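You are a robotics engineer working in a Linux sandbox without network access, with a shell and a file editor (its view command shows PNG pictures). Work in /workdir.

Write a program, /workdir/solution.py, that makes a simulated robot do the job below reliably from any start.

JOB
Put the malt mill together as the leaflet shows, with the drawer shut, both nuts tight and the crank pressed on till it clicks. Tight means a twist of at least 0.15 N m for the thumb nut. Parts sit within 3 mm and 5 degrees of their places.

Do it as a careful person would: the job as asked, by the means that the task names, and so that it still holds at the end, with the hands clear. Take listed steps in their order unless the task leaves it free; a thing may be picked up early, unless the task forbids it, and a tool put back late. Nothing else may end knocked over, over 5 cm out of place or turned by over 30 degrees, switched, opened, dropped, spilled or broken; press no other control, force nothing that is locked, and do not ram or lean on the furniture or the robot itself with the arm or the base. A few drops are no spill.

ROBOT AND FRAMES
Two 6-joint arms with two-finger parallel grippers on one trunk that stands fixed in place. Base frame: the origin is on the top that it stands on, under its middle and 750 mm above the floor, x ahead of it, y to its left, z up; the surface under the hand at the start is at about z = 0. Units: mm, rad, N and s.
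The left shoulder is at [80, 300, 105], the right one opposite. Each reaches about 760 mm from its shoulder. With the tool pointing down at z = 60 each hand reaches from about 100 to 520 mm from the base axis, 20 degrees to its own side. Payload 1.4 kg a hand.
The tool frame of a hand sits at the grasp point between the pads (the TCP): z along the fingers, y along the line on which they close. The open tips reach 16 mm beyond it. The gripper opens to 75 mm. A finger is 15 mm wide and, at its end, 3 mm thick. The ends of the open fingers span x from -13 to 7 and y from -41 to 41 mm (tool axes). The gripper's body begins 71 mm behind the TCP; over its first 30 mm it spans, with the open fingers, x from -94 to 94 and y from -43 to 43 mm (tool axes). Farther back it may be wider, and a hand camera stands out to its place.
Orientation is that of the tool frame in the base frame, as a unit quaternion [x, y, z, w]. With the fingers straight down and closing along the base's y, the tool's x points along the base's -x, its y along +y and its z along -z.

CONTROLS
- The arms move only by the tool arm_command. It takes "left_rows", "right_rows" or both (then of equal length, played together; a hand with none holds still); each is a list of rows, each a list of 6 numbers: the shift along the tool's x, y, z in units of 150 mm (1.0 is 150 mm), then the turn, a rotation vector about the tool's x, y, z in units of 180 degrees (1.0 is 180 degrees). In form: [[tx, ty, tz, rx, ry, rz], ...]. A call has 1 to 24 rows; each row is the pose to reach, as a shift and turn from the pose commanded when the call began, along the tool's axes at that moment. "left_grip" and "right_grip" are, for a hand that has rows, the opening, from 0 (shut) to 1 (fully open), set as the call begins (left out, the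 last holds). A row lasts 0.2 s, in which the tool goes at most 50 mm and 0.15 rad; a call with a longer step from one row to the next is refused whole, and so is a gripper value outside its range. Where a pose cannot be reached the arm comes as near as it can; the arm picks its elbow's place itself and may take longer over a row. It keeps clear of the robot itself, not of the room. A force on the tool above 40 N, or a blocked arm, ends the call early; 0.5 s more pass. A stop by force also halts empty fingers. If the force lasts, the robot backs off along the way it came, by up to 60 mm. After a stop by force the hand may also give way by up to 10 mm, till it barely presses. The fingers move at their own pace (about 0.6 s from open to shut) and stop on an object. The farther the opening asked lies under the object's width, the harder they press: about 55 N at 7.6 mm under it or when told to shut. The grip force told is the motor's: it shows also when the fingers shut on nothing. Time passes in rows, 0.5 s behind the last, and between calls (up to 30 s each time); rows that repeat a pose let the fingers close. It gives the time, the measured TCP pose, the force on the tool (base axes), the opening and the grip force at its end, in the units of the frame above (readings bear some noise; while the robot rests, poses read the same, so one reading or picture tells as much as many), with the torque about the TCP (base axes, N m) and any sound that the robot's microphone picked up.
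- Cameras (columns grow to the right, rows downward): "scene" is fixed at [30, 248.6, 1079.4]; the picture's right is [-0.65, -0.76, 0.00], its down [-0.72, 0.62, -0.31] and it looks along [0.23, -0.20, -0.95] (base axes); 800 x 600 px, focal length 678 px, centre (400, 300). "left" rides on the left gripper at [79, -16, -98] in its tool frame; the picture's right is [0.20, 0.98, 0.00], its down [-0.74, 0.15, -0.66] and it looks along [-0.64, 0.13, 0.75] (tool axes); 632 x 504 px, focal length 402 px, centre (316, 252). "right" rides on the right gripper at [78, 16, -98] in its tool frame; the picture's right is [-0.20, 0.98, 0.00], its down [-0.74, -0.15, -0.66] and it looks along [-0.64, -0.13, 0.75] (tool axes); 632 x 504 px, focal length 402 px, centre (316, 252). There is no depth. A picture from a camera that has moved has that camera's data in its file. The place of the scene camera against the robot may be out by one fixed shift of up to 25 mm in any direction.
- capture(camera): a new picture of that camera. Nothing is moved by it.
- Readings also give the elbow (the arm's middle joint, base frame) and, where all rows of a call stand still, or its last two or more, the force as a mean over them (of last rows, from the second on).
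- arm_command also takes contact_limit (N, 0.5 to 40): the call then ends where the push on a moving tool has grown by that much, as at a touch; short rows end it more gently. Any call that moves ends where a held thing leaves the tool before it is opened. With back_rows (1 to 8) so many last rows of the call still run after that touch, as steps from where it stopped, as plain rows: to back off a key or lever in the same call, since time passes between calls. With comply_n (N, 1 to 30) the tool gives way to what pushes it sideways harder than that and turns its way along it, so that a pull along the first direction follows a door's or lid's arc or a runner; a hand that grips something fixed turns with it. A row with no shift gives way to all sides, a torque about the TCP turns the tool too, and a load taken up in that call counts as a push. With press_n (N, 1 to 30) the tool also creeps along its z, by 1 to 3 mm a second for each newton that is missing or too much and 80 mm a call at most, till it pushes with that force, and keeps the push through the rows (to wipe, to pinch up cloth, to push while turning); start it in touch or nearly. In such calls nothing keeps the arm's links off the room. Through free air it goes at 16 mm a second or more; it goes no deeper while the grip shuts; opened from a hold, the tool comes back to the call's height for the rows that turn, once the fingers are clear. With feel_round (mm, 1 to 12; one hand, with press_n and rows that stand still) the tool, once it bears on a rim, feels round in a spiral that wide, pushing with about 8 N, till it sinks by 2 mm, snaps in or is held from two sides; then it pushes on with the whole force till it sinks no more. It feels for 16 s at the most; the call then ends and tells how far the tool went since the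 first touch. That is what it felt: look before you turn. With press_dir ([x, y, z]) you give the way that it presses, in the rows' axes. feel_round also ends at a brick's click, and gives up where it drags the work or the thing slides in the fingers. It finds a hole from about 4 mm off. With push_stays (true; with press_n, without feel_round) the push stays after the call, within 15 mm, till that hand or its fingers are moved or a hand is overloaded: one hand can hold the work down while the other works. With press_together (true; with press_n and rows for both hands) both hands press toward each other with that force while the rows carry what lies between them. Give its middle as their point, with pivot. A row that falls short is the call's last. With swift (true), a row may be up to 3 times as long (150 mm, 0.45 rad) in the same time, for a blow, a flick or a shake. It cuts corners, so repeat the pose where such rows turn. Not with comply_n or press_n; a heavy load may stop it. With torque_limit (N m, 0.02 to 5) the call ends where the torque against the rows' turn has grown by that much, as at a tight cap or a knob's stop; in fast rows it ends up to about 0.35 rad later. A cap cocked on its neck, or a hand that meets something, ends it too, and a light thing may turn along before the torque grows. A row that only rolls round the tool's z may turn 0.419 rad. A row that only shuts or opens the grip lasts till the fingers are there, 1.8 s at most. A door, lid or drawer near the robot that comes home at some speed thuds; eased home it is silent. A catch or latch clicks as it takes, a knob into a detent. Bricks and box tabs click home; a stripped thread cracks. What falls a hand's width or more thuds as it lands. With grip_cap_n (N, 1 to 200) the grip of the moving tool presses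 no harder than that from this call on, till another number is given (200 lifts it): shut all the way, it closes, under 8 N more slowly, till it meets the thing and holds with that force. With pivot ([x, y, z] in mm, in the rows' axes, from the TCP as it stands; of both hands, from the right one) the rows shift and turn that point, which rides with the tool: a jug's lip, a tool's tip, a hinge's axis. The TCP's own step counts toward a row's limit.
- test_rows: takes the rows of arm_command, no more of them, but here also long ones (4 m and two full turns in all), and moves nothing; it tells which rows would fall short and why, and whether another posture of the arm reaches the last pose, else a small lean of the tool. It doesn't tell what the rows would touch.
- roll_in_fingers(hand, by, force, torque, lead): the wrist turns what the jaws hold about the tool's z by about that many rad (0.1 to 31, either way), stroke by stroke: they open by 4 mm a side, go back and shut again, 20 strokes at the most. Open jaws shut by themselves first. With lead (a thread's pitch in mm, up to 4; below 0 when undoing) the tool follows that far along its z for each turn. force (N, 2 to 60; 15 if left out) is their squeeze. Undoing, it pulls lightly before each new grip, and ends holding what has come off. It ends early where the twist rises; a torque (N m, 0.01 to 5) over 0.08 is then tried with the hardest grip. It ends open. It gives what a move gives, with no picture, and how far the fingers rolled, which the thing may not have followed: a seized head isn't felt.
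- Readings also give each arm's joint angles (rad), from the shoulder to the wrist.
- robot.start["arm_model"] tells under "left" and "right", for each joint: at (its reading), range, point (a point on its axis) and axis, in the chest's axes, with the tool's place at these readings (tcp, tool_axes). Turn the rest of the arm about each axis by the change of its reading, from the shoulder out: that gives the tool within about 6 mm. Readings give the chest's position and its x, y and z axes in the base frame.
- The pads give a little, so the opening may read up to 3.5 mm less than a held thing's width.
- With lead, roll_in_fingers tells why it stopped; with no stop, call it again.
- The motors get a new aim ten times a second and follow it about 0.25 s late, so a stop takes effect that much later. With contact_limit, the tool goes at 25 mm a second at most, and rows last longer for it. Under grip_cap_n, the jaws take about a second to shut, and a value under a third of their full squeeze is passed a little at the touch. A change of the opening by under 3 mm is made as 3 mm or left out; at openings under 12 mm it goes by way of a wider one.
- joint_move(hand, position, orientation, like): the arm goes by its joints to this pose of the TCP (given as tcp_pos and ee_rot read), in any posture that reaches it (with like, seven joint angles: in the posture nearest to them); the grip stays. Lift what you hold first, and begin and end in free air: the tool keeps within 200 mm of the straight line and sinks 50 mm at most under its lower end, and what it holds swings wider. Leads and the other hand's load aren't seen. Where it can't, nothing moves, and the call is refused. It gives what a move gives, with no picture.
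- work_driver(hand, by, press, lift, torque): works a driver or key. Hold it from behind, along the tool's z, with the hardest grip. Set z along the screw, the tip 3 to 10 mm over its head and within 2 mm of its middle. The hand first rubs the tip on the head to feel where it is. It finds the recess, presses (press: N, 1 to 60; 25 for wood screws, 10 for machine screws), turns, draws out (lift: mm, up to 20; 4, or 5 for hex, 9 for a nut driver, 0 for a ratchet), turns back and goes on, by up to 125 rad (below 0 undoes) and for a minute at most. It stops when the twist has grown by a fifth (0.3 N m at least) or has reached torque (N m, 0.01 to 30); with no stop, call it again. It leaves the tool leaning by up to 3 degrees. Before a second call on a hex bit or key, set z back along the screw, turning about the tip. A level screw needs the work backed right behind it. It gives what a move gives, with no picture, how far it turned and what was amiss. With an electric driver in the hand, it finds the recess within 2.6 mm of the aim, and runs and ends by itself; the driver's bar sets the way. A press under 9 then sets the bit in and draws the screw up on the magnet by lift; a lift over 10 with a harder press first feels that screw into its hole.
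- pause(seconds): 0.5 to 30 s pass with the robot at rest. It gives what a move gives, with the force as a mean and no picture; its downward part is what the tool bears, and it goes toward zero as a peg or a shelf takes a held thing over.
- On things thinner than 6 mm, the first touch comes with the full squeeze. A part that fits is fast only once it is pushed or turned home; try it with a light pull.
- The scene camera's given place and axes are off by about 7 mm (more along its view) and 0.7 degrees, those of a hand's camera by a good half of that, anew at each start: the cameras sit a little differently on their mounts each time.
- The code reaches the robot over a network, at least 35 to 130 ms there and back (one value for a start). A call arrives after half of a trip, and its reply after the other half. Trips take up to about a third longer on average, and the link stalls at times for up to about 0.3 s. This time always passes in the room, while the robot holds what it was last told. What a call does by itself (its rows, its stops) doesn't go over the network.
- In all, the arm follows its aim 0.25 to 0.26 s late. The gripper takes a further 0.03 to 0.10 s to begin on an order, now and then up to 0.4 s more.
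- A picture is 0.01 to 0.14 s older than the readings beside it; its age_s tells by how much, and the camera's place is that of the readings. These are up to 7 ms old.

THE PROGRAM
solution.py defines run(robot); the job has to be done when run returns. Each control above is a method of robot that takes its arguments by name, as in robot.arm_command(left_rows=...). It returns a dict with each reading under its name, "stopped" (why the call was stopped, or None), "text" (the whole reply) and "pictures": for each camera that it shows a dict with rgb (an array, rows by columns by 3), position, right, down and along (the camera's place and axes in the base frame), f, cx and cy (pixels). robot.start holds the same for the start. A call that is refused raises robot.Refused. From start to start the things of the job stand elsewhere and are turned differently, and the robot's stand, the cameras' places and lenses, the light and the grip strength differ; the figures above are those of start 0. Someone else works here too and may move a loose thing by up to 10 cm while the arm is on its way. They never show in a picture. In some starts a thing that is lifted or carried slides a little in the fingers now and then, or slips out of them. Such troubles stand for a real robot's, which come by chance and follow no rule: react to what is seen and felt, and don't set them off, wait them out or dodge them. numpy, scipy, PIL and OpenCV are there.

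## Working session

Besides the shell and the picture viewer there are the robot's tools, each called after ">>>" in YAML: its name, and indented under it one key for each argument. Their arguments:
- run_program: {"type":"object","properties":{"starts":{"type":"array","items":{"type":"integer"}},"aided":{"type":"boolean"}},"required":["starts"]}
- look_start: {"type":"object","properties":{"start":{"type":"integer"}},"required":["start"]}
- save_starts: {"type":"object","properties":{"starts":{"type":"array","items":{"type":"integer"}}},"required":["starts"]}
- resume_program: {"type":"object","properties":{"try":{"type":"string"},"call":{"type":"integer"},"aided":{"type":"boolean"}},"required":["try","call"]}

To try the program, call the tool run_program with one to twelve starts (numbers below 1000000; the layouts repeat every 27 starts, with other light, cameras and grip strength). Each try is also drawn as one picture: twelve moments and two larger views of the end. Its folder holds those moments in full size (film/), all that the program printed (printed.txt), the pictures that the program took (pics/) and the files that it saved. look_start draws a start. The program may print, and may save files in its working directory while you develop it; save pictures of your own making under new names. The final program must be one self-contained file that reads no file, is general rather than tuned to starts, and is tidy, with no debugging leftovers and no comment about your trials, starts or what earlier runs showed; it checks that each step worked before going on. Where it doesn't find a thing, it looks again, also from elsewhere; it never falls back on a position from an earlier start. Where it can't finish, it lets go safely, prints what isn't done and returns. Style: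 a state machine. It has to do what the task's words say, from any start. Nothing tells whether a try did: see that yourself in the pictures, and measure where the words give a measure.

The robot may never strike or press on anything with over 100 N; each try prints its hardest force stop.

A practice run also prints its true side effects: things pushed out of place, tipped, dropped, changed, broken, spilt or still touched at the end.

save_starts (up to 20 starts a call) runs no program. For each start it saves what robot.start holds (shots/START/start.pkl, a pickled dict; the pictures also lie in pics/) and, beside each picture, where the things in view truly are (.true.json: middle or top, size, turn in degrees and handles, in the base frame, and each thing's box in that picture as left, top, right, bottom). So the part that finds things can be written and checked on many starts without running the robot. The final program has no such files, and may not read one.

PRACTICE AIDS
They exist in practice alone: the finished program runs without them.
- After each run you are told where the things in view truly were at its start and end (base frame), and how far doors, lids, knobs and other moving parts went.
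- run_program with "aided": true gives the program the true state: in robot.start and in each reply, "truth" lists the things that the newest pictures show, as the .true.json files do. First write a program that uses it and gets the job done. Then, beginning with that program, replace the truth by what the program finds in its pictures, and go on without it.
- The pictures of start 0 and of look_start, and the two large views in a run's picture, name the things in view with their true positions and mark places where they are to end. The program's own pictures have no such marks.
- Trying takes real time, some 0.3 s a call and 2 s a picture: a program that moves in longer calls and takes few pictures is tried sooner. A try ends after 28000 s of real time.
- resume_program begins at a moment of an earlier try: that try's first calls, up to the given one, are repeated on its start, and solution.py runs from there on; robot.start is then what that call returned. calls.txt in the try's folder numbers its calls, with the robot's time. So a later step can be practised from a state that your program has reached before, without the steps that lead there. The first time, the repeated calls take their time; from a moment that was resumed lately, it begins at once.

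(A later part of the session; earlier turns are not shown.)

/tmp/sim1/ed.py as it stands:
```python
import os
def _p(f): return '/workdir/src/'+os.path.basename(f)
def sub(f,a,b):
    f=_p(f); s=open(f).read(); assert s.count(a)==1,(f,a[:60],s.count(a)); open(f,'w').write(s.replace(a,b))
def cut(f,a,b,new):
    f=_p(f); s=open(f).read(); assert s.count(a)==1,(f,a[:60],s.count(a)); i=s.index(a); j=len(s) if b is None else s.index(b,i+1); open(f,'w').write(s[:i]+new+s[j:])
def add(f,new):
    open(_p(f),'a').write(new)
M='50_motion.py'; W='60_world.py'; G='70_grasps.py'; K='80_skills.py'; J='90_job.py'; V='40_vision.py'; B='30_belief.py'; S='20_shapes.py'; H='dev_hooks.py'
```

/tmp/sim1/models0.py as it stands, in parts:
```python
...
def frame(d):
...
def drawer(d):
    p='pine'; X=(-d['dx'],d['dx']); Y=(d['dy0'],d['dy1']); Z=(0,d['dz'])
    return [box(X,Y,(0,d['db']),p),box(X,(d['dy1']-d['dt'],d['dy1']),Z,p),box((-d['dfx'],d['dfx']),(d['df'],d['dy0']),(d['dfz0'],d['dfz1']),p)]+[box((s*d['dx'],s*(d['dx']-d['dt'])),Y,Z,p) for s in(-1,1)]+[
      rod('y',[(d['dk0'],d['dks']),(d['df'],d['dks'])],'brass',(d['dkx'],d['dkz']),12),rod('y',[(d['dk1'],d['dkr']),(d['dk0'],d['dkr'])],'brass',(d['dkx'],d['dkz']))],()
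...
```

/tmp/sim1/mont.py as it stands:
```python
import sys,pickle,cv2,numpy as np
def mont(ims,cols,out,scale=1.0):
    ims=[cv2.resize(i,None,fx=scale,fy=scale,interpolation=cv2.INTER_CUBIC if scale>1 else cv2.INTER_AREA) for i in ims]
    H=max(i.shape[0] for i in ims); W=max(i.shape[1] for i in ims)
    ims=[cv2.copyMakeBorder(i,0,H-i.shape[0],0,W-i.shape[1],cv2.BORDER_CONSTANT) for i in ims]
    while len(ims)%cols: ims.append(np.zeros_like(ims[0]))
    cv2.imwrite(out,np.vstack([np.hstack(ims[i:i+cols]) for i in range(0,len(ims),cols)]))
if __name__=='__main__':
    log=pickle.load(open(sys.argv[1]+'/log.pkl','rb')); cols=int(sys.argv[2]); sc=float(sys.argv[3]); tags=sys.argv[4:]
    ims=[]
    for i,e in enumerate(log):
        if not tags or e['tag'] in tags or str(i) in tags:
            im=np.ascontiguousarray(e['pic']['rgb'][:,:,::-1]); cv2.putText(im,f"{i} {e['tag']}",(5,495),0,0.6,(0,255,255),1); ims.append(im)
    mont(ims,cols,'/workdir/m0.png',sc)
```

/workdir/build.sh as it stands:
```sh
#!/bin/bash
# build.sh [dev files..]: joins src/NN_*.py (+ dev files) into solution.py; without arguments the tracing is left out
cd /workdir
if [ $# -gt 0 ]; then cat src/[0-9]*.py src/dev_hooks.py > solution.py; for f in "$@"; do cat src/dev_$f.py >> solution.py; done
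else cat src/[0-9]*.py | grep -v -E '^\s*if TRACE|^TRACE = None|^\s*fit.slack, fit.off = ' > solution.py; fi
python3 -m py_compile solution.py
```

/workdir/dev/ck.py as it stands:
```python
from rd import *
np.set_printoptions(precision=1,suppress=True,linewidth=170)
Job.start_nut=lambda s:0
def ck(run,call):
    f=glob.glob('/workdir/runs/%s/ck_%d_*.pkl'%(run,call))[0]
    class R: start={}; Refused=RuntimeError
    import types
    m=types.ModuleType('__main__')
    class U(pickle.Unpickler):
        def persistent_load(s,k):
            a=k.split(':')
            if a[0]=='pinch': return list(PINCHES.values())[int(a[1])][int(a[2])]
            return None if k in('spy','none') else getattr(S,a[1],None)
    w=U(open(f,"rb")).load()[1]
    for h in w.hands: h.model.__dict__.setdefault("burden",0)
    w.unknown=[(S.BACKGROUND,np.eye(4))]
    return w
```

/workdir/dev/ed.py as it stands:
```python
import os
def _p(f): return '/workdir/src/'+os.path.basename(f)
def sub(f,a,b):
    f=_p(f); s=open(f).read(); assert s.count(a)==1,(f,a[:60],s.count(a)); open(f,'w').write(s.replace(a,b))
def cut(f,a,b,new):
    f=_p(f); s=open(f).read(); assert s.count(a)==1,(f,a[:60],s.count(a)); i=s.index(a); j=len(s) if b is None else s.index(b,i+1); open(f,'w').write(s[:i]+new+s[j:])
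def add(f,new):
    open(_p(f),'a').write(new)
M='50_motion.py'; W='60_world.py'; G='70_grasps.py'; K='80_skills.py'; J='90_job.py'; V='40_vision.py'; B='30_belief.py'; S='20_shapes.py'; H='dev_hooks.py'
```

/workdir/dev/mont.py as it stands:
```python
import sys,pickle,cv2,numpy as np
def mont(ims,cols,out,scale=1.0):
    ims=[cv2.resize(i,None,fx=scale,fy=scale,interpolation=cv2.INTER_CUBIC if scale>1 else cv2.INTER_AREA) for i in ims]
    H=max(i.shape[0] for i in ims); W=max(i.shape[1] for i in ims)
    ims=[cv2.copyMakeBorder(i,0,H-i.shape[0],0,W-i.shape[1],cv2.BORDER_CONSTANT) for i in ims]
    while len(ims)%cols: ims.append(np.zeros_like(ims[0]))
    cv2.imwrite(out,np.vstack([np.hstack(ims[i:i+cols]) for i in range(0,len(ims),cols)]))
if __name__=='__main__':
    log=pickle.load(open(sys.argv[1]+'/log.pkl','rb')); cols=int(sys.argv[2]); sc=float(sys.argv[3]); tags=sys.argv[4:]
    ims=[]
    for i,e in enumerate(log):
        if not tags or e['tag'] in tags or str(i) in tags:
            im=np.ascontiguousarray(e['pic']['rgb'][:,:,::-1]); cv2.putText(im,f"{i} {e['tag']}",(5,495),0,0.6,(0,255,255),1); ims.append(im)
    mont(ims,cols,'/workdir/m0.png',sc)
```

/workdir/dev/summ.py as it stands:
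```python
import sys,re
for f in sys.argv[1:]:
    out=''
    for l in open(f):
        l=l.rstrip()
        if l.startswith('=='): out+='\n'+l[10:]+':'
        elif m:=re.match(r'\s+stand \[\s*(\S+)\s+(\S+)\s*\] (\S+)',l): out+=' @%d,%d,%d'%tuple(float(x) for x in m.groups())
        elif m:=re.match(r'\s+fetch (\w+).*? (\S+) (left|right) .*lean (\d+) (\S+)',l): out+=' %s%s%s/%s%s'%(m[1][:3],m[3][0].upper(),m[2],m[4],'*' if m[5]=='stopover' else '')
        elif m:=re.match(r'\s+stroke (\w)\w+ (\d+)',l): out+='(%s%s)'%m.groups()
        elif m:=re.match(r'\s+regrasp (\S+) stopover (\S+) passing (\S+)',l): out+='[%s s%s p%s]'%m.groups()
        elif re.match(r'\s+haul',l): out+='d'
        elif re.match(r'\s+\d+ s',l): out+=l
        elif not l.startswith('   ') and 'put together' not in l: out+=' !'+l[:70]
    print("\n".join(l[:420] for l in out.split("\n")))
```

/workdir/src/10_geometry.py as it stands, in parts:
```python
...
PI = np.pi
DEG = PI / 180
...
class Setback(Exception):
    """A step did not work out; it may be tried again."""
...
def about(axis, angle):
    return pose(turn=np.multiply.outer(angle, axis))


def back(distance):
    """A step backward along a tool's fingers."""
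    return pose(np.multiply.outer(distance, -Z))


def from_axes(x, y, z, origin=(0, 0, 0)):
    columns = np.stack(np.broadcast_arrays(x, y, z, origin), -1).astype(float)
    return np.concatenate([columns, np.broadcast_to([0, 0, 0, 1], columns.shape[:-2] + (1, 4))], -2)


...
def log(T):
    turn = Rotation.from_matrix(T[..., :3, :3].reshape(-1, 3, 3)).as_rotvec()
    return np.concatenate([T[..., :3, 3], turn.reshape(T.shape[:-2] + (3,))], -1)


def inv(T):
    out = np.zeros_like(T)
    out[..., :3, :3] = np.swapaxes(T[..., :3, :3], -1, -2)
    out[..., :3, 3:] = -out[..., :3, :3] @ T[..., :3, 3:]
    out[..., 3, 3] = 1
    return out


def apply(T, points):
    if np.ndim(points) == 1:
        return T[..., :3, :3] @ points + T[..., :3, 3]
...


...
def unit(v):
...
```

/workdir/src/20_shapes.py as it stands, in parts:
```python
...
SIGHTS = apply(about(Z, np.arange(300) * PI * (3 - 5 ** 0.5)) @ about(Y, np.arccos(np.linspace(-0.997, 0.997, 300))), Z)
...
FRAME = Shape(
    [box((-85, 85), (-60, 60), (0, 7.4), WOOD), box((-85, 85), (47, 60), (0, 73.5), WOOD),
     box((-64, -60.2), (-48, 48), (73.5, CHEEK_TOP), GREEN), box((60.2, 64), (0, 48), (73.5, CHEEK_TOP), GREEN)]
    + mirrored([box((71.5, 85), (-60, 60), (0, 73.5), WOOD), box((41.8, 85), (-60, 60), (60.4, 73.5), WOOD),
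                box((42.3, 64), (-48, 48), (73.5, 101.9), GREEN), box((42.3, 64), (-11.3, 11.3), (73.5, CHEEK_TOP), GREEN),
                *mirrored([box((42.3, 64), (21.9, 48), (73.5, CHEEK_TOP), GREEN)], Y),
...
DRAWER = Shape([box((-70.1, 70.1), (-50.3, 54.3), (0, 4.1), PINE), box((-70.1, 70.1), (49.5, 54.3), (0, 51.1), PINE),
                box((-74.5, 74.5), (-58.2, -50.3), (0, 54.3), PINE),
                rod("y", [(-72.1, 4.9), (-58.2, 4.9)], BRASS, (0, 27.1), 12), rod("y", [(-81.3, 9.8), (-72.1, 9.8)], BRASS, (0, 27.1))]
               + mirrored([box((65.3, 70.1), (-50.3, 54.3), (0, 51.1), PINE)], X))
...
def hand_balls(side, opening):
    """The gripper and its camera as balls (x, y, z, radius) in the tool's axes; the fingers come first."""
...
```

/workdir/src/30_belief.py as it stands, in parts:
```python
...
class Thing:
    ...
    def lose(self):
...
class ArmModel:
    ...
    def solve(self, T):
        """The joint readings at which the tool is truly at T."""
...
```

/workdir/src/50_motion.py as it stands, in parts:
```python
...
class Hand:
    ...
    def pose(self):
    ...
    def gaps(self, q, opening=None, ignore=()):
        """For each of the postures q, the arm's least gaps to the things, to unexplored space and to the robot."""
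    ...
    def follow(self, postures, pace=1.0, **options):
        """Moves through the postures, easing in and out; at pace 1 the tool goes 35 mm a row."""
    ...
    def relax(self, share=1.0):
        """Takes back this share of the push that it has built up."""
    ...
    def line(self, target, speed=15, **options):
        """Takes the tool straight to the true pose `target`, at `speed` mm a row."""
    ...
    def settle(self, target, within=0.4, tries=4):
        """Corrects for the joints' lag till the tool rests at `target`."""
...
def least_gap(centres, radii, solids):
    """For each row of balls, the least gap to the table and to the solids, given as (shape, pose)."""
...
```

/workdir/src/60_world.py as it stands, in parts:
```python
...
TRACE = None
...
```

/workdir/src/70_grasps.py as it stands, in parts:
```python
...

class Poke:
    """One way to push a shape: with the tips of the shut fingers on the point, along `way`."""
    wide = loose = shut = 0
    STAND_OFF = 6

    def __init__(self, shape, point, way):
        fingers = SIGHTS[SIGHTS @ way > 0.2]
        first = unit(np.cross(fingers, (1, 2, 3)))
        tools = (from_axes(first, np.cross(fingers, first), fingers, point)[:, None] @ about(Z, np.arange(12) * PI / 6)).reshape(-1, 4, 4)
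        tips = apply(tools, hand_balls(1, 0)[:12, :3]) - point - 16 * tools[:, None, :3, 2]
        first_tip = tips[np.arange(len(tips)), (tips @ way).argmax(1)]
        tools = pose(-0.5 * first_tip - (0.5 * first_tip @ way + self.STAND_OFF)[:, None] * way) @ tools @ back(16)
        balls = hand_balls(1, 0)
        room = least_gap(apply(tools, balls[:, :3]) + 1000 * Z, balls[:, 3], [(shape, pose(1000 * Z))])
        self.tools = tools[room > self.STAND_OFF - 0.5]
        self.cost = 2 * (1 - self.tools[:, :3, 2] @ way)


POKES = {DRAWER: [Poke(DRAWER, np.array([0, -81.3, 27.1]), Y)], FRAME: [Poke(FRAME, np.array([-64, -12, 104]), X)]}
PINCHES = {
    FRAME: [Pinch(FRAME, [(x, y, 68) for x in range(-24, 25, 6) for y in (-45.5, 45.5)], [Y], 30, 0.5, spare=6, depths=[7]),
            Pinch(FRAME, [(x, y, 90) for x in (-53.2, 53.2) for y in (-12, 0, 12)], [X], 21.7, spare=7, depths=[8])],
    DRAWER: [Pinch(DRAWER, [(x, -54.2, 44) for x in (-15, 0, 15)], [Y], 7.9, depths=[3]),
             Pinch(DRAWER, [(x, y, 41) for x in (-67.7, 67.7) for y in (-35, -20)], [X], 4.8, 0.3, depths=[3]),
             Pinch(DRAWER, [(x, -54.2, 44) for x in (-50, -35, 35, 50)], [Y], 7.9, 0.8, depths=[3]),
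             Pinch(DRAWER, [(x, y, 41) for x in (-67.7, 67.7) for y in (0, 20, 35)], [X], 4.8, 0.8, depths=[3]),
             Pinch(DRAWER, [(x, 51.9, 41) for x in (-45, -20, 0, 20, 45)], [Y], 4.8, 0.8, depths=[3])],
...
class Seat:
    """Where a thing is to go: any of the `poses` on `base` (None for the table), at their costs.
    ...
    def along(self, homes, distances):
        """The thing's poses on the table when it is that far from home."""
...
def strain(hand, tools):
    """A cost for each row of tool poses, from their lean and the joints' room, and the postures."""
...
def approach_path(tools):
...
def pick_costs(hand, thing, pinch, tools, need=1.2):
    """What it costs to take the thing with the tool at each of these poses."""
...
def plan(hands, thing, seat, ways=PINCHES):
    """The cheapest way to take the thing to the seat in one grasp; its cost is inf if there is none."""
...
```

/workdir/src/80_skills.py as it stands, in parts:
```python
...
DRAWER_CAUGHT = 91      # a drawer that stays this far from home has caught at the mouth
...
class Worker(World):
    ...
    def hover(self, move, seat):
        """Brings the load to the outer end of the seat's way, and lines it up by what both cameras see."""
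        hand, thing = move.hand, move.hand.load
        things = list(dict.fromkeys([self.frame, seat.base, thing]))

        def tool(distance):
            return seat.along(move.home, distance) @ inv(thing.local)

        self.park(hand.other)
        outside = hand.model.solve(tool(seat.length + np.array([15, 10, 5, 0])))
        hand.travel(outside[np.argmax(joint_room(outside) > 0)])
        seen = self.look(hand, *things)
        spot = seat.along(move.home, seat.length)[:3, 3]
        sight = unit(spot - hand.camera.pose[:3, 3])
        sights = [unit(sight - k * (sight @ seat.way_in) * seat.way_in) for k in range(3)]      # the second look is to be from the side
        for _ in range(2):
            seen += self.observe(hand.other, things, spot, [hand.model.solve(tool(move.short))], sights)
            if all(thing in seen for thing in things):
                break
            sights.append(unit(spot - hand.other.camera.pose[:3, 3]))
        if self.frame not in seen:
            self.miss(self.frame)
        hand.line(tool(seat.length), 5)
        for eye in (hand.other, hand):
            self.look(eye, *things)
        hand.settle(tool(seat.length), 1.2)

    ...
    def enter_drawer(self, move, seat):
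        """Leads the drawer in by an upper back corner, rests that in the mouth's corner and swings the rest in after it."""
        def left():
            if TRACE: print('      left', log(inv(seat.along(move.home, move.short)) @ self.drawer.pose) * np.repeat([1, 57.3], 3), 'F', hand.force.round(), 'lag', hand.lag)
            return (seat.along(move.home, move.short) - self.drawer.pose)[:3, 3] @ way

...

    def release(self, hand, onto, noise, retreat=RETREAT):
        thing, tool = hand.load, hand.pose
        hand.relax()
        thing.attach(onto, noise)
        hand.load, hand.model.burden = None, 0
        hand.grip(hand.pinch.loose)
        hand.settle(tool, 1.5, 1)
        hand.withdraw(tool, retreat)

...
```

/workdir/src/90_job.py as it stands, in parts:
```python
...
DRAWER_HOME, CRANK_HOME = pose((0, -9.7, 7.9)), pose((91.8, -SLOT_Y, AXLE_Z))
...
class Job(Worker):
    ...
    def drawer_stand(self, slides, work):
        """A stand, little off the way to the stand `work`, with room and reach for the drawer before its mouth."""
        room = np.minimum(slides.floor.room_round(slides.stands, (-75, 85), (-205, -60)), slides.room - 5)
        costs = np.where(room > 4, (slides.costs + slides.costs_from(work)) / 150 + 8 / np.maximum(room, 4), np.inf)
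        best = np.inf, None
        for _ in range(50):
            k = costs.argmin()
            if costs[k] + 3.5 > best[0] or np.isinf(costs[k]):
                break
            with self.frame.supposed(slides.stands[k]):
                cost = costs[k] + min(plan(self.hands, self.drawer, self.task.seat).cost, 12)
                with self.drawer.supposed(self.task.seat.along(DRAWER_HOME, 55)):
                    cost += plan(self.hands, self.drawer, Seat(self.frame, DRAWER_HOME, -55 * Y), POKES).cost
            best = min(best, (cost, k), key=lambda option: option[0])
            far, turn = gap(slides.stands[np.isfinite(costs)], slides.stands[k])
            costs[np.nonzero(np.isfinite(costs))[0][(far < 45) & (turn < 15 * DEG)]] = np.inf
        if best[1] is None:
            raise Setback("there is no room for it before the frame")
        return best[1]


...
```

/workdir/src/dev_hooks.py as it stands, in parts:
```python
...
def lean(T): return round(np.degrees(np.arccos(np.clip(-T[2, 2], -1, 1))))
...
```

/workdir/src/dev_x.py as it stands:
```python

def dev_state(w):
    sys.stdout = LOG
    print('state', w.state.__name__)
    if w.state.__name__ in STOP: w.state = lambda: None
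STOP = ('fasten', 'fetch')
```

```bash
cd /workdir/dev; export OMP_NUM_THREADS=1 OPENBLAS_NUM_THREADS=1; cat > t_poke.py <<'EOF'
from cs import *
w=ck('066_start171',166); d=w.drawer
print(w.frame.pose[:3,3], d.pose[:3,3], d.local[:3,3])
home=S.DRAWER_HOME; seat=S.Seat(w.frame,home,-Y*max((home-d.local)[1,3],1))
for h in w.hands:
    for p in S.POKES[S.DRAWER]:
        tools=d.pose@p.tools
        c,q=S.strain(h,S.approach_path(tools)); ok=np.isfinite(c)
        pc=S.pick_costs(h,d,p,tools)
        print(h.name,len(tools),'strain ok',ok.sum(),'pick ok',np.isfinite(pc).sum(), 'leans',sorted(set(S.lean(t) for t in tools[np.isfinite(pc)])))
        rows=np.isfinite(pc)
        if rows.any():
            end=w.frame.pose@home@p.tools[rows]
            c2,q2=S.strain(h,np.stack([end,end@S.back(S.RETREAT)],1)); print('  end strain ok',np.isfinite(c2).sum())
            o=np.isfinite(c2)
            if o.any(): g=h.gaps(q2[o,0],0,[d,h.other]); print('  end gaps',g[np.argsort(-g[:,::2].min(1))[:4]])
EOF
python3 t_poke.py
```

```text
[176.   -9.8   0.5] [240.9  -2.8   9. ] [  0.  -65.3   8.6]
left 571 strain ok 12 pick ok 0 leans []
right 571 strain ok 6 pick ok 1 leans [29]
  end strain ok 0
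```

```bash
cd /workdir; cat > dev/e129.py <<'EOF'
from ed import *
cut(G,'class Poke:','PINCHES = {','''class Poke:
    """One way to push a shape: with the tips of the shut fingers on the point, along `way`.

    With a `flank`, the fingers may lean back, so that their side meets the shape up to so many mm before their tips would.
    """
    wide = loose = shut = 0
    STAND_OFF = 6

    def __init__(self, shape, point, way, flank=0):
        def room(tools):
            return least_gap(apply(tools, balls[:, :3]) + 1000 * Z, balls[:, 3], [(shape, pose(1000 * Z))])

        fingers, balls = SIGHTS[SIGHTS @ way > (-0.45 if flank else 0.2)], hand_balls(1, 0)
        first = unit(np.cross(fingers, (1, 2, 3)))
        tools = (from_axes(first, np.cross(fingers, first), fingers, point)[:, None] @ about(Z, np.arange(12) * PI / 6)).reshape(-1, 4, 4)
        tips = apply(tools, balls[:12, :3]) - point - 16 * tools[:, None, :3, 2]
        first_tip = tips[np.arange(len(tips)), (tips @ way).argmax(1)]
        tools = pose(-0.5 * first_tip - (0.5 * first_tip @ way + self.STAND_OFF)[:, None] * way) @ tools @ back(16)
        tools = pose(-np.outer(np.clip(self.STAND_OFF - room(tools), 0, flank), way)) @ tools
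        self.tools = tools[room(tools) > self.STAND_OFF - 0.5]
        self.cost = 2 * (1 - self.tools[:, :3, 2] @ way) + bool(flank)


POKES = {DRAWER: [Poke(DRAWER, np.array([0, -81.3, 27.1]), Y), Poke(DRAWER, np.array([0, -81.3, 24]), Y, flank=7)],
         FRAME: [Poke(FRAME, np.array([-64, -12, 104]), X)]}
''')
sub(J,'''                    cost += plan(self.hands, self.drawer, Seat(self.frame, DRAWER_HOME, -55 * Y), POKES).cost
''','''                    cost += plan(self.hands, self.drawer, Seat(self.frame, DRAWER_HOME, -55 * Y), {DRAWER: POKES[DRAWER][:1]}).cost
''')
cut(K,'''        for _ in range(2):
            if left() + move.short < DRAWER_CAUGHT:''','    def release(self','''        if left() + move.short > DRAWER_CAUGHT:      # a firmer press into the corner lifts it clear of the sill
            hand.relax()
            hand.settle(tools[3], 1.2, 2)
            hand.follow(hand.model.solve(tools[4:]), 0.12)
        for _ in range(3):
            if TRACE: print('      left', log(inv(seat.along(move.home, move.short)) @ self.drawer.pose) * np.repeat([1, 57.3], 3), 'F', hand.force.round(), 'lag', hand.lag)
            if 4 < left() < DRAWER_CAUGHT - move.short:
                hand.line(pose(min(left(), 10) * way) @ hand.pose, 4)
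        if left() > 14:
            raise Setback("the drawer does not go in")

''')
sub(K,'''        def left():
            if TRACE: print('      left', log(inv(seat.along(move.home, move.short)) @ self.drawer.pose) * np.repeat([1, 57.3], 3), 'F', hand.force.round(), 'lag', hand.lag)
''','''        def left():
''')
sub(K,'if left() + move.short > DRAWER_CAUGHT:','if left() > DRAWER_CAUGHT - move.short:')
EOF
cd dev; python3 e129.py; cd ..; ./build.sh 0; cd dev;  export OMP_NUM_THREADS=1 OPENBLAS_NUM_THREADS=1; cat > t_poke2.py <<'EOF'
from cs import *
w=ck('066_start171',166); d=w.drawer
home=S.DRAWER_HOME
print([len(p.tools) for p in S.POKES[S.DRAWER]])
def go(ps):
    seat=S.Seat(w.frame,home,-Y*max((home-d.local)[1,3],1)); return S.plan(w.hands,d,seat,{S.DRAWER:ps})
m=go(S.POKES[S.DRAWER]); print(m.cost,m.hand and (m.hand.name,m.grasp[:3,3],m.grasp[:3,:3].round(2)*10))
for t in w.things:
    if t not in (w.frame,d,w.leaflet): t.lose()
for x,y in [(170,0),(200,0),(240,0),(280,0),(200,80),(260,80)]:
    row=''
    for yaw in range(0,360,15):
        w.frame.local=pose((x,y,0),yaw*DEG*Z)
        a,b=go(S.POKES[S.DRAWER][:1]).cost,go(S.POKES[S.DRAWER][1:]).cost
        row+=' %s/%s'%tuple('%.0f'%c if np.isfinite(c) else '-' for c in (a,b))
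    print(x,y,row,flush=True)
EOF
timeout 500 python3 t_poke2.py
```

```text
[571, 1597]
3.8862204319695732 ('left', array([  4.8, -94.9,  38.9]), array([[ 8.3,  4.5, -3.2],
       [ 5.1, -8.5,  1.3],
       [-2.2, -2.7, -9.4]]))
170 0  2/3 2/3 2/3 2/3 2/3 3/4 3/4 3/4 2/3 2/3 2/3 2/3 2/3 2/3 -/3 -/4 -/- -/- -/- -/- -/5 -/4 -/4 2/3
200 0  2/3 2/3 2/3 2/3 2/3 3/4 3/4 3/4 2/3 2/3 2/3 2/3 2/3 2/3 2/3 3/3 -/4 -/- -/- -/- 3/4 -/4 2/3 2/3
240 0  2/3 2/3 2/3 2/3 3/4 3/4 4/4 3/4 3/4 2/3 2/3 2/3 2/3 2/3 2/3 2/3 2/3 -/- -/- -/- 2/3 2/3 2/3 2/3
280 0  2/3 2/3 2/3 3/3 3/4 4/4 4/5 3/4 3/4 2/3 2/3 2/3 2/3 2/3 2/3 2/3 2/3 -/5 -/- 4/4 2/3 2/3 2/3 2/3
200 80  2/3 2/3 2/3 2/3 3/4 3/4 3/4 3/4 2/3 2/3 2/3 2/3 3/3 -/4 -/- -/- -/4 -/4 -/5 -/- -/- 4/5 2/3 2/3
260 80  2/3 2/3 2/3 3/4 3/4 4/5 5/4 3/4 3/4 2/3 2/3 2/3 2/3 2/3 3/4 -/4 -/3 -/4 -/5 -/- -/4 2/3 2/3 2/3
```

```bash
cd /workdir; sed -i "s/^STOP = .*/STOP = ('fetch',)/" src/dev_x.py; ./build.sh x
```

```text
(no output)
```

>>> resume_program:
  try: "066_start171"
  call: 145

```text
start 171: the program ran to its end; ended at 560 s after 177 calls; force stops 0; side effects: none; picture: runs/067_start171/film.png
truly, at the start (base frame, mm): malt mill frame middle [421.0, 24.0, 77.0], turned 174.0 degrees; short roller middle [264.0, -257.0, 30.0], turned -85.0 degrees; drive roller middle [293.0, -320.0, 30.0], turned -85.0 degrees; bearing cap middle [345.0, -150.0, 24.0], turned -149.0 degrees; bearing cap middle [470.0, -163.0, 24.0], turned 53.0 degrees; mill hopper middle [446.0, 188.0, 80.0], turned -88.0 degrees; hopper lid middle [488.0, 342.0, 36.0], turned -91.0 degrees; grist drawer middle [266.0, 270.0, 36.0], turned 151.0 degrees; thumb nut middle [239.0, -214.0, 16.0], turned 27.0 degrees; thumb nut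 middle [274.0, -162.0, 16.0], turned 20.0 degrees; mill crank middle [447.0, -317.0, 19.0], turned 5.0 degrees; roller board middle [349.0, -257.0, 20.0], turned -85.0 degrees; hopper board middle [364.0, 262.0, 9.0], turned -90.0 degrees; malt mill leaflet middle [645.0, 15.0, 133.0], turned -93.0 degrees
truly, at the end (base frame, mm): malt mill frame middle [224.0, 10.0, 77.0], turned -14.0 degrees; short roller middle [264.0, -257.0, 30.0], turned -85.0 degrees; drive roller middle [293.0, -320.0, 30.0], turned -85.0 degrees; bearing cap middle [345.0, -150.0, 24.0], turned -149.0 degrees; bearing cap middle [470.0, -163.0, 24.0], turned 53.0 degrees; mill hopper middle [446.0, 188.0, 80.0], turned -88.0 degrees; hopper lid middle [488.0, 342.0, 36.0], turned -91.0 degrees; grist drawer middle [219.0, -12.0, 38.0], turned -14.0 degrees; thumb nut middle [239.0, -214.0, 16.0], turned 27.0 degrees; thumb nut middle [274.0, -162.0, 16.0], turned 20.0 degrees; mill crank middle [447.0, -317.0, 19.0], turned 5.0 degrees; roller board middle [349.0, -257.0, 20.0], turned -85.0 degrees; hopper board middle [364.0, 262.0, 9.0], turned -90.0 degrees; malt mill leaflet middle [645.0, 15.0, 133.0], turned -93.0 degrees
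resumed /workdir/runs/066_start171/ck_145_271.40.pkl 0.6
```

```bash
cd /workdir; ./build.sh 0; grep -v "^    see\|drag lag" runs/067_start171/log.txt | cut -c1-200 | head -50
```

```text
state fasten
state check
   check 1 1 [-1.2 -0.6  0.8 -0.3  0.2  0. ]
state choose
state stand_frame
   stand [217.8   0.2] -14.040158251093457 from [177.8  -9.8] 95.95984033723258
   haul right 1.0 [ 53.2 -12.   98. ] 0 29 41
  ! 213 None {'right hand out of reach, approached as far as the arm can': 'row 8 (row 8: joint 4 at its end (1 is at the shoulder); short by 4.0 mm and 0.0 rad)'}
state choose
state stand_frame
   haul left 0.4 [-53.2   2.1  97.7] 15 13 13
state choose
state stand_frame
state check_drawer
state check
   check 5 2 [-1.2 12.2 -3.  -7.7 -1.4  0.4]
state fasten
state check
   check 5 3 [ 1.1 -1.7  1.4 -1.1 -0.2  0.9]
state fasten
state check
   check 2 2 [ 0.5  0.7  1.2  0.7 -0.1  0. ]
state choose
state fetch
```

```bash
cd /workdir; export OMP_NUM_THREADS=1 OPENBLAS_NUM_THREADS=1; cd dev; (timeout 400 python3 -u sim.py "[9,12,22]" > s1.txt 2>&1 &  timeout 400 python3 -u sim.py "[17,25,6]" > s2.txt 2>&1; wait); python3 summ.py s1.txt | tail -4 | cut -c1-200; python3 summ.py s2.txt | tail -4 | cut -c1-200; cd ..; ./build.sh; python3 dev/unused.py; head -32 solution.py; grep -n "TRACE\|VERBOSE\|dev_\|open(\|pickle" solution.py; grep -n "print(" solution.py; sed -n '/def enter_drawer/,/def release/p' solution.py
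```

```text
9: @171,-16,93dd !the drawer: the right arm finds no free wayd draL1.2/15 @220,-6,-16dd driR0.9/8 shoL2.7/30 capR1.7/15 capR2.1/23 nutL2.2/23(l100) nutR1.6/23(r135) craR3.0/15 hopL1.8/45 lidL1.5/38   
12: @348,-56,-83d draL1.6/8 @278,-56,-32d driR1.1/17 shoR3.4/17 capR5.5/0[inf s5.0 pinf] capR1.6/15 capR10.1/0*[inf s53.8 p8.8] nutR1.6/23(r140) nutR6.3/0*[inf s5.2 pinf] nutR1.6/15(r135) craR2.8/30 h
22: @333,87,-92d draL1.9/38 @203,67,-12d driR1.0/8 shoL2.2/15 capR2.0/23 capR2.3/23 nutL2.1/23(l119) nutR13.1/38*[inf s11.4 pinf] nutR6.7/15*[inf s6.0 pinf] nutR1.7/14(l135) craR3.2/15 hopL2.0/52 lidL

17: @330,-134,-87d draR1.8/15 @330,-134,-46d driR0.9/8 shoR3.2/8 capR1.7/15 capR1.7/15 nutR1.5/15(r140) nutR1.5/15(r140) craR2.7/30 hopR1.8/45 lidL2.0/45   55 s
25: @330,107,-66d draL1.3/0 @210,47,-7d driR1.0/8 shoL2.2/15 capR2.0/23 capR2.3/22 nutL1.9/23(l115) nutR1.8/23(l140) craR3.2/22 hopL1.7/45 lidL1.4/38   47 s
6: @362,-89,-73d draR2.0/22 @312,-99,-43d driR1.0/8 shoR3.2/8 capR1.6/23 capR1.7/15 nutR1.6/22(r135) nutR1.6/15(r135) craR2.7/30 hopR1.9/45 lidL2.0/45   44 s
2819 lines; longest 140 over 150: 0 over 140: 0
"""Put the malt mill together as its leaflet shows.

The hand cameras find the parts by matching solid models to their pictures.  One Kalman filter
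holds the poses of all things together with the errors of the arms and cameras, so every picture
also calibrates the robot.  A state machine (at the end of the file) takes the leaflet's steps in
their order and checks each one before it goes on.  Units: mm, rad, N.
"""
import collections
import contextlib
import functools
import itertools

import cv2
import numpy as np
from scipy.sparse import coo_matrix
from scipy.sparse.csgraph import dijkstra
from scipy.spatial import ConvexHull, cKDTree
from scipy.spatial.transform import Rotation

PI = np.pi
DEG = PI / 180
X, Y, Z = np.eye(3)
RANDOM = np.random.default_rng(0)


class Setback(Exception):
    """A step did not work out; it may be tried again."""


class Slip(Setback):
    """What was held has left the fingers."""

2592:                print(f"{self.task.label}: {setback}")
2783:        print("Not done: " + ", ".join(left) + "." if left else "The mill is put together.")
    def enter_drawer(self, move, seat):
        """Leads the drawer in by an upper back corner, rests that in the mouth's corner and swings the rest in after it."""
        def left():
            return (seat.along(move.home, move.short) - self.drawer.pose)[:3, 3] @ way

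        hand, way = move.hand, seat.way_in
        tools = self.frame.pose @ np.array([drawer_at_mouth(*stage) for stage in DRAWER_ENTRY]) @ inv(self.drawer.local)
        hand.settle(tools[0], 1.2)
        hand.follow(hand.model.solve(tools[1:]), 0.12)
        if left() > DRAWER_CAUGHT - move.short:      # a firmer press into the corner lifts it clear of the sill
            hand.relax()
            hand.settle(tools[3], 1.2, 2)
            hand.follow(hand.model.solve(tools[4:]), 0.12)
        for _ in range(3):
            if 4 < left() < DRAWER_CAUGHT - move.short:
                hand.line(pose(min(left(), 10) * way) @ hand.pose, 4)
        if left() > 14:
            raise Setback("the drawer does not go in")

    def release(self, hand, onto, noise, retreat=RETREAT):
```

```bash
cd /workdir; wc -l solution.py; md5sum solution.py; ./build.sh; md5sum solution.py; mkdir -p keep; cp solution.py keep/sol_final_a.py; ls runs | tail -5; df -h /workdir | tail -1; free -m | head -2
```

```text
2819 solution.py
4a621f2a0d601f74d4bbd4f82fa6a2c6  solution.py
4a621f2a0d601f74d4bbd4f82fa6a2c6  solution.py
066_start153
066_start171
066_start178
066_start179
067_start171
/dev/vda        252G   17G   65G  21% /
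               total        used        free      shared  buff/cache   available
Mem:            3984         334        3694          13         158        3650
```

>>> run_program:
  starts: [181,186,191,196,201]

```text
start 181: the program ran to its end; ended at 1665 s after 934 calls; force stops 0; side effects: none; picture: runs/068_start181/film.png
truly, at the start (base frame, mm): malt mill frame middle [361.0, -4.0, 77.0], turned -93.0 degrees; short roller middle [265.0, -267.0, 30.0], turned -90.0 degrees; drive roller middle [288.0, -332.0, 30.0], turned -90.0 degrees; bearing cap middle [424.0, -236.0, 28.0], turned 179.0 degrees; bearing cap middle [243.0, -392.0, 19.0], turned -90.0 degrees; mill hopper middle [447.0, 223.0, 80.0], turned -89.0 degrees; hopper lid middle [482.0, 457.0, 29.0], turned -83.0 degrees; grist drawer middle [289.0, 289.0, 36.0], turned 179.0 degrees; thumb nut middle [231.0, -139.0, 10.0], turned 5.0 degrees; thumb nut middle [308.0, -220.0, 16.0], turned 179.0 degrees; mill crank middle [442.0, -344.0, 19.0], turned 0.0 degrees; roller board middle [350.0, -275.0, 20.0], turned -90.0 degrees; hopper board middle [365.0, 297.0, 9.0], turned -89.0 degrees; malt mill leaflet middle [648.0, -13.0, 133.0], turned -89.0 degrees
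truly, at the end (base frame, mm): malt mill frame middle [223.0, -4.0, 77.0], turned -26.0 degrees; bearing cap middle [175.0, 18.0, 130.0], turned 155.0 degrees; mill hopper middle [222.0, -5.0, 160.0], turned 154.0 degrees; hopper lid middle [221.0, -5.0, 243.0], turned 154.0 degrees; grist drawer middle [212.0, -26.0, 38.0], turned -27.0 degrees; thumb nut middle [175.0, 19.0, 154.0], turned -101.0 degrees; mill crank middle [333.0, -75.0, 71.0], turned 67.0 degrees; hopper board middle [365.0, 297.0, 9.0], turned -89.0 degrees; roller board middle [350.0, -275.0, 20.0], turned -90.0 degrees
a bearing cap: the cap 1 slipped out of the fingers
The mill is put together.

start 186: the program ran to its end; ended at 1603 s after 947 calls; force stops 0; side effects: none; picture: runs/068_start186/film.png
truly, at the start (base frame, mm): malt mill frame middle [352.0, -83.0, 77.0], turned 172.0 degrees; short roller middle [265.0, -371.0, 30.0], turned -88.0 degrees; drive roller middle [289.0, -435.0, 30.0], turned -88.0 degrees; bearing cap middle [361.0, -279.0, 24.0], turned 36.0 degrees; mill hopper middle [432.0, 96.0, 80.0], turned -83.0 degrees; hopper lid middle [473.0, 355.0, 32.0], turned -85.0 degrees; grist drawer middle [278.0, 174.0, 36.0], turned -86.0 degrees; thumb nut middle [344.0, -491.0, 16.0], turned 140.0 degrees; thumb nut middle [297.0, -298.0, 16.0], turned -88.0 degrees; mill crank middle [443.0, -442.0, 19.0], turned 2.0 degrees; hopper board middle [359.0, 209.0, 9.0], turned -86.0 degrees; roller board middle [350.0, -376.0, 20.0], turned -88.0 degrees; malt mill leaflet middle [634.0, -86.0, 133.0], turned -91.0 degrees
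truly, at the end (base frame, mm): malt mill frame middle [308.0, -89.0, 77.0], turned -41.0 degrees; bearing cap middle [267.0, -54.0, 130.0], turned -41.0 degrees; mill hopper middle [307.0, -89.0, 160.0], turned -41.0 degrees; hopper lid middle [306.0, -89.0, 243.0], turned 139.0 degrees; grist drawer middle [293.0, -106.0, 38.0], turned -41.0 degrees; thumb nut middle [268.0, -54.0, 154.0], turned -85.0 degrees; roller board middle [350.0, -376.0, 20.0], turned -88.0 degrees; hopper board middle [359.0, 209.0, 9.0], turned -86.0 degrees
a bearing cap: the cap 1 has to be taken another way
a bearing cap: the cap 1 slipped out of the fingers
a bearing cap: the cap 1 has to be taken another way
The mill is put together.

start 191: the program ran to its end; ended at 1485 s after 929 calls; force stops 0; side effects: none; picture: runs/068_start191/film.png
truly, at the start (base frame, mm): malt mill frame middle [298.0, -11.0, 77.0], turned -150.0 degrees; short roller middle [265.0, -267.0, 30.0], turned -90.0 degrees; drive roller middle [288.0, -332.0, 30.0], turned -90.0 degrees; bearing cap middle [432.0, -146.0, 18.0], turned -90.0 degrees; bearing cap middle [440.0, -255.0, 28.0], turned -90.0 degrees; mill hopper middle [435.0, 196.0, 80.0], turned 108.0 degrees; hopper lid middle [440.0, 433.0, 34.0], turned -173.0 degrees; grist drawer middle [273.0, 261.0, 36.0], turned -86.0 degrees; thumb nut middle [223.0, -213.0, 16.0], turned -22.0 degrees; thumb nut middle [329.0, -192.0, 16.0], turned 4.0 degrees; mill crank middle [442.0, -344.0, 19.0], turned 0.0 degrees; hopper board middle [354.0, 297.0, 9.0], turned -86.0 degrees; roller board middle [350.0, -275.0, 20.0], turned -90.0 degrees; malt mill leaflet middle [651.0, 25.0, 133.0], turned -90.0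 degrees
truly, at the end (base frame, mm): malt mill frame middle [240.0, -18.0, 77.0], turned -26.0 degrees; bearing cap middle [193.0, 5.0, 130.0], turned -26.0 degrees; mill hopper middle [240.0, -18.0, 160.0], turned 154.0 degrees; hopper lid middle [240.0, -18.0, 243.0], turned 64.0 degrees; grist drawer middle [231.0, -39.0, 38.0], turned -26.0 degrees; thumb nut middle [192.0, 5.0, 154.0], turned 152.0 degrees; mill crank middle [350.0, -90.0, 71.0], turned -120.0 degrees; hopper board middle [354.0, 297.0, 9.0], turned -86.0 degrees; roller board middle [350.0, -275.0, 20.0], turned -90.0 degrees
the short roller: the short roller has to be taken another way
The mill is put together.

start 196: the program ran to its end; ended at 1699 s after 999 calls; force stops 0; side effects: none; picture: runs/068_start196/film.png
truly, at the start (base frame, mm): malt mill frame middle [290.0, -48.0, 77.0], turned -154.0 degrees; short roller middle [206.0, -319.0, 30.0], turned -90.0 degrees; drive roller middle [229.0, -384.0, 30.0], turned -90.0 degrees; bearing cap middle [352.0, -283.0, 24.0], turned 169.0 degrees; bearing cap middle [387.0, -197.0, 16.0], turned 96.0 degrees; mill hopper middle [357.0, 123.0, 80.0], turned -1.0 degrees; hopper lid middle [440.0, 363.0, 29.0], turned -33.0 degrees; grist drawer middle [202.0, 198.0, 36.0], turned -93.0 degrees; thumb nut middle [266.0, -275.0, 16.0], turned 96.0 degrees; mill crank middle [382.0, -395.0, 19.0], turned 0.0 degrees; roller board middle [291.0, -326.0, 20.0], turned -90.0 degrees; hopper board middle [286.0, 223.0, 9.0], turned -93.0 degrees; malt mill leaflet middle [574.0, -37.0, 133.0], turned -92.0 degrees
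truly, at the end (base frame, mm): malt mill frame middle [264.0, -48.0, 77.0], turned -32.0 degrees; bearing cap middle [310.0, -75.0, 130.0], turned 148.0 degrees; bearing cap middle [219.0, -20.0, 130.0], turned 148.0 degrees; mill hopper middle [264.0, -49.0, 160.0], turned -32.0 degrees; hopper lid middle [264.0, -48.0, 243.0], turned -122.0 degrees; grist drawer middle [251.0, -67.0, 38.0], turned -32.0 degrees; thumb nut middle [219.0, -20.0, 154.0], turned 151.0 degrees; roller board middle [291.0, -326.0, 20.0], turned -90.0 degrees; hopper board middle [286.0, 223.0, 9.0], turned -93.0 degrees
a bearing cap: the cap 2 is not where it was
a bearing cap: the cap 2 slipped out of the fingers
The mill is put together.

start 201: the program ran to its end; ended at 2084 s after 1181 calls; force stops 0; side effects: none; picture: runs/068_start201/film.png
truly, at the start (base frame, mm): malt mill frame middle [268.0, -46.0, 77.0], turned -153.0 degrees; drive roller middle [239.0, -379.0, 30.0], turned -91.0 degrees; bearing cap middle [396.0, -215.0, 24.0], turned 46.0 degrees; bearing cap middle [221.0, -505.0, 16.0], turned -107.0 degrees; mill hopper middle [359.0, 151.0, 80.0], turned -95.0 degrees; hopper lid middle [374.0, 305.0, 36.0], turned -95.0 degrees; grist drawer middle [201.0, 212.0, 36.0], turned -95.0 degrees; thumb nut middle [142.0, -230.0, 9.0], turned 4.0 degrees; thumb nut middle [288.0, -219.0, 16.0], turned -34.0 degrees; mill crank middle [392.0, -392.0, 19.0], turned -1.0 degrees; roller board middle [301.0, -322.0, 20.0], turned -91.0 degrees; hopper board middle [287.0, 233.0, 9.0], turned -95.0 degrees; malt mill leaflet middle [587.0, -73.0, 133.0], turned -93.0 degrees
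truly, at the end (base frame, mm): malt mill frame middle [269.0, -51.0, 77.0], turned -35.0 degrees; bearing cap middle [226.0, -21.0, 130.0], turned 145.0 degrees; bearing cap middle [312.0, -82.0, 130.0], turned 144.0 degrees; mill hopper middle [269.0, -52.0, 160.0], turned 145.0 degrees; hopper lid middle [269.0, -52.0, 243.0], turned -125.0 degrees; grist drawer middle [255.0, -70.0, 38.0], turned -35.0 degrees; thumb nut middle [226.0, -21.0, 154.0], turned 22.0 degrees; mill crank middle [366.0, -140.0, 71.0], turned 58.0 degrees; roller board middle [301.0, -322.0, 20.0], turned -91.0 degrees; hopper board middle [287.0, 233.0, 9.0], turned -95.0 degrees
a bearing cap: the cap 2 slipped out of the fingers
a bearing cap: the cap 2 cannot be taken where it lies
a bearing cap: the cap 2 cannot be taken where it lies
a thumb nut: the nut 2 slipped out of the fingers
the hopper: the hopper slipped out of the fingers
the lid: it sits 5 mm and 4 degrees off
The mill is put together.
```

View /workdir/runs/068_start181/film.png

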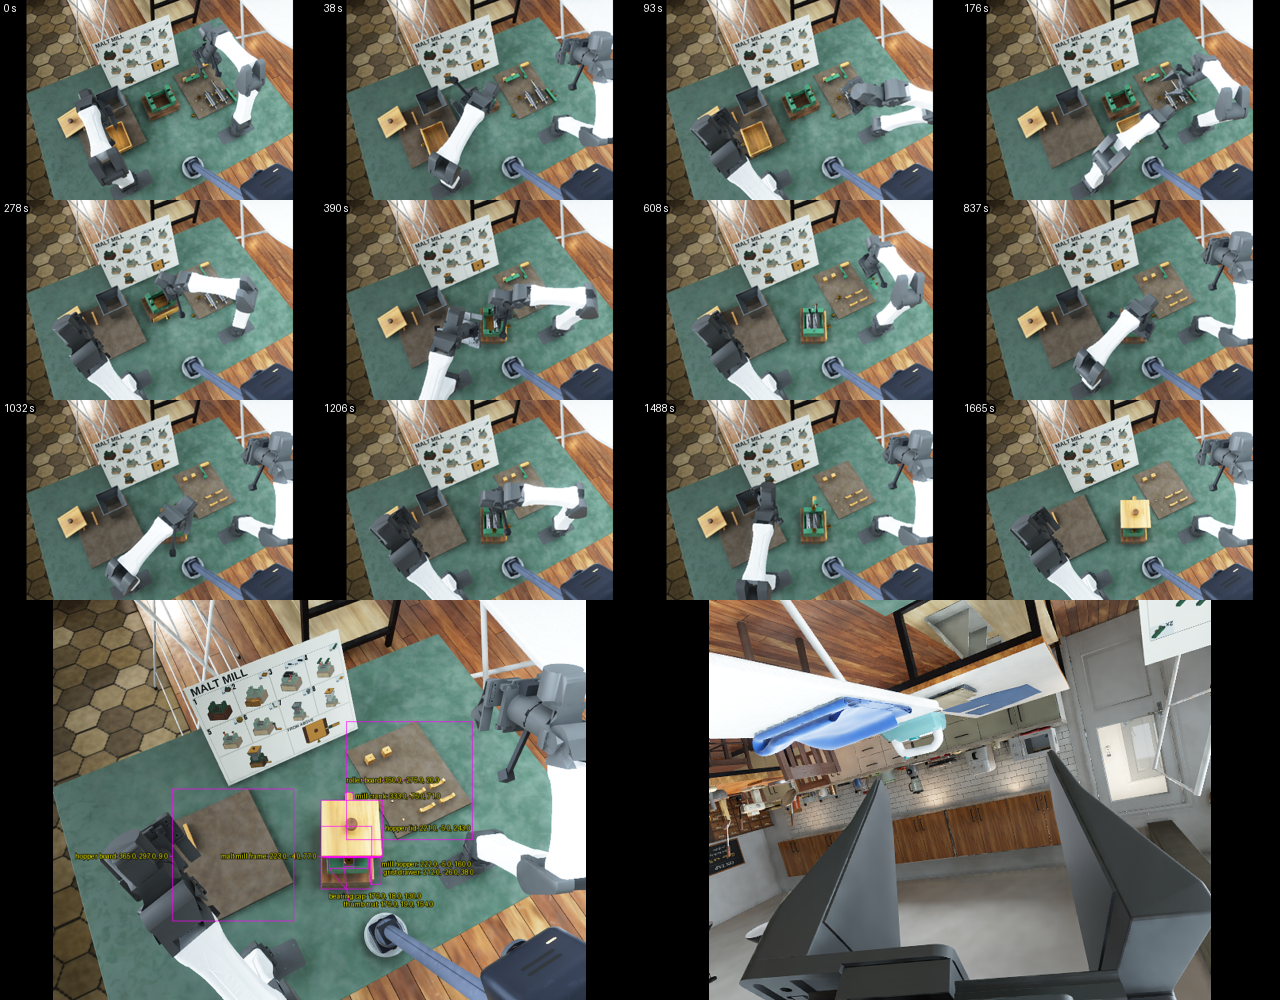

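```bash
cd /workdir; ls runs/068_start181; ls runs/068_start181/film | head -20; for s in 181 186 191 196 201; do echo == $s; cat runs/068_start$s/printed.txt; grep -ciE "thud|crack" runs/068_start$s/calls.txt; done; head -5 runs/068_start181/calls.txt | cut -c1-300
```

```text
calls.txt
film
film.png
pics
printed.txt
solution.py
00_0s.png
01_38s.png
02_93s.png
03_176s.png
04_278s.png
05_390s.png
06_608s.png
07_837s.png
08_1032s.png
09_1206s.png
10_1488s.png
11_1665s.png
== 181
a bearing cap: the cap 1 slipped out of the fingers
The mill is put together.
0
== 186
a bearing cap: the cap 1 has to be taken another way
a bearing cap: the cap 1 slipped out of the fingers
a bearing cap: the cap 1 has to be taken another way
The mill is put together.
0
== 191
the short roller: the short roller has to be taken another way
The mill is put together.
0
== 196
a bearing cap: the cap 2 is not where it was
a bearing cap: the cap 2 slipped out of the fingers
The mill is put together.
0
== 201
a bearing cap: the cap 2 slipped out of the fingers
a bearing cap: the cap 2 cannot be taken where it lies
a bearing cap: the cap 2 cannot be taken where it lies
a thumb nut: the nut 2 slipped out of the fingers
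the hopper: the hopper slipped out of the fingers
the lid: it sits 5 mm and 4 degrees off
The mill is put together.
0
1 2.2 s arm_command
2 4.4 s arm_command
3 6.6 s arm_command
4 8.6 s arm_command
5 12.9 s arm_command
```

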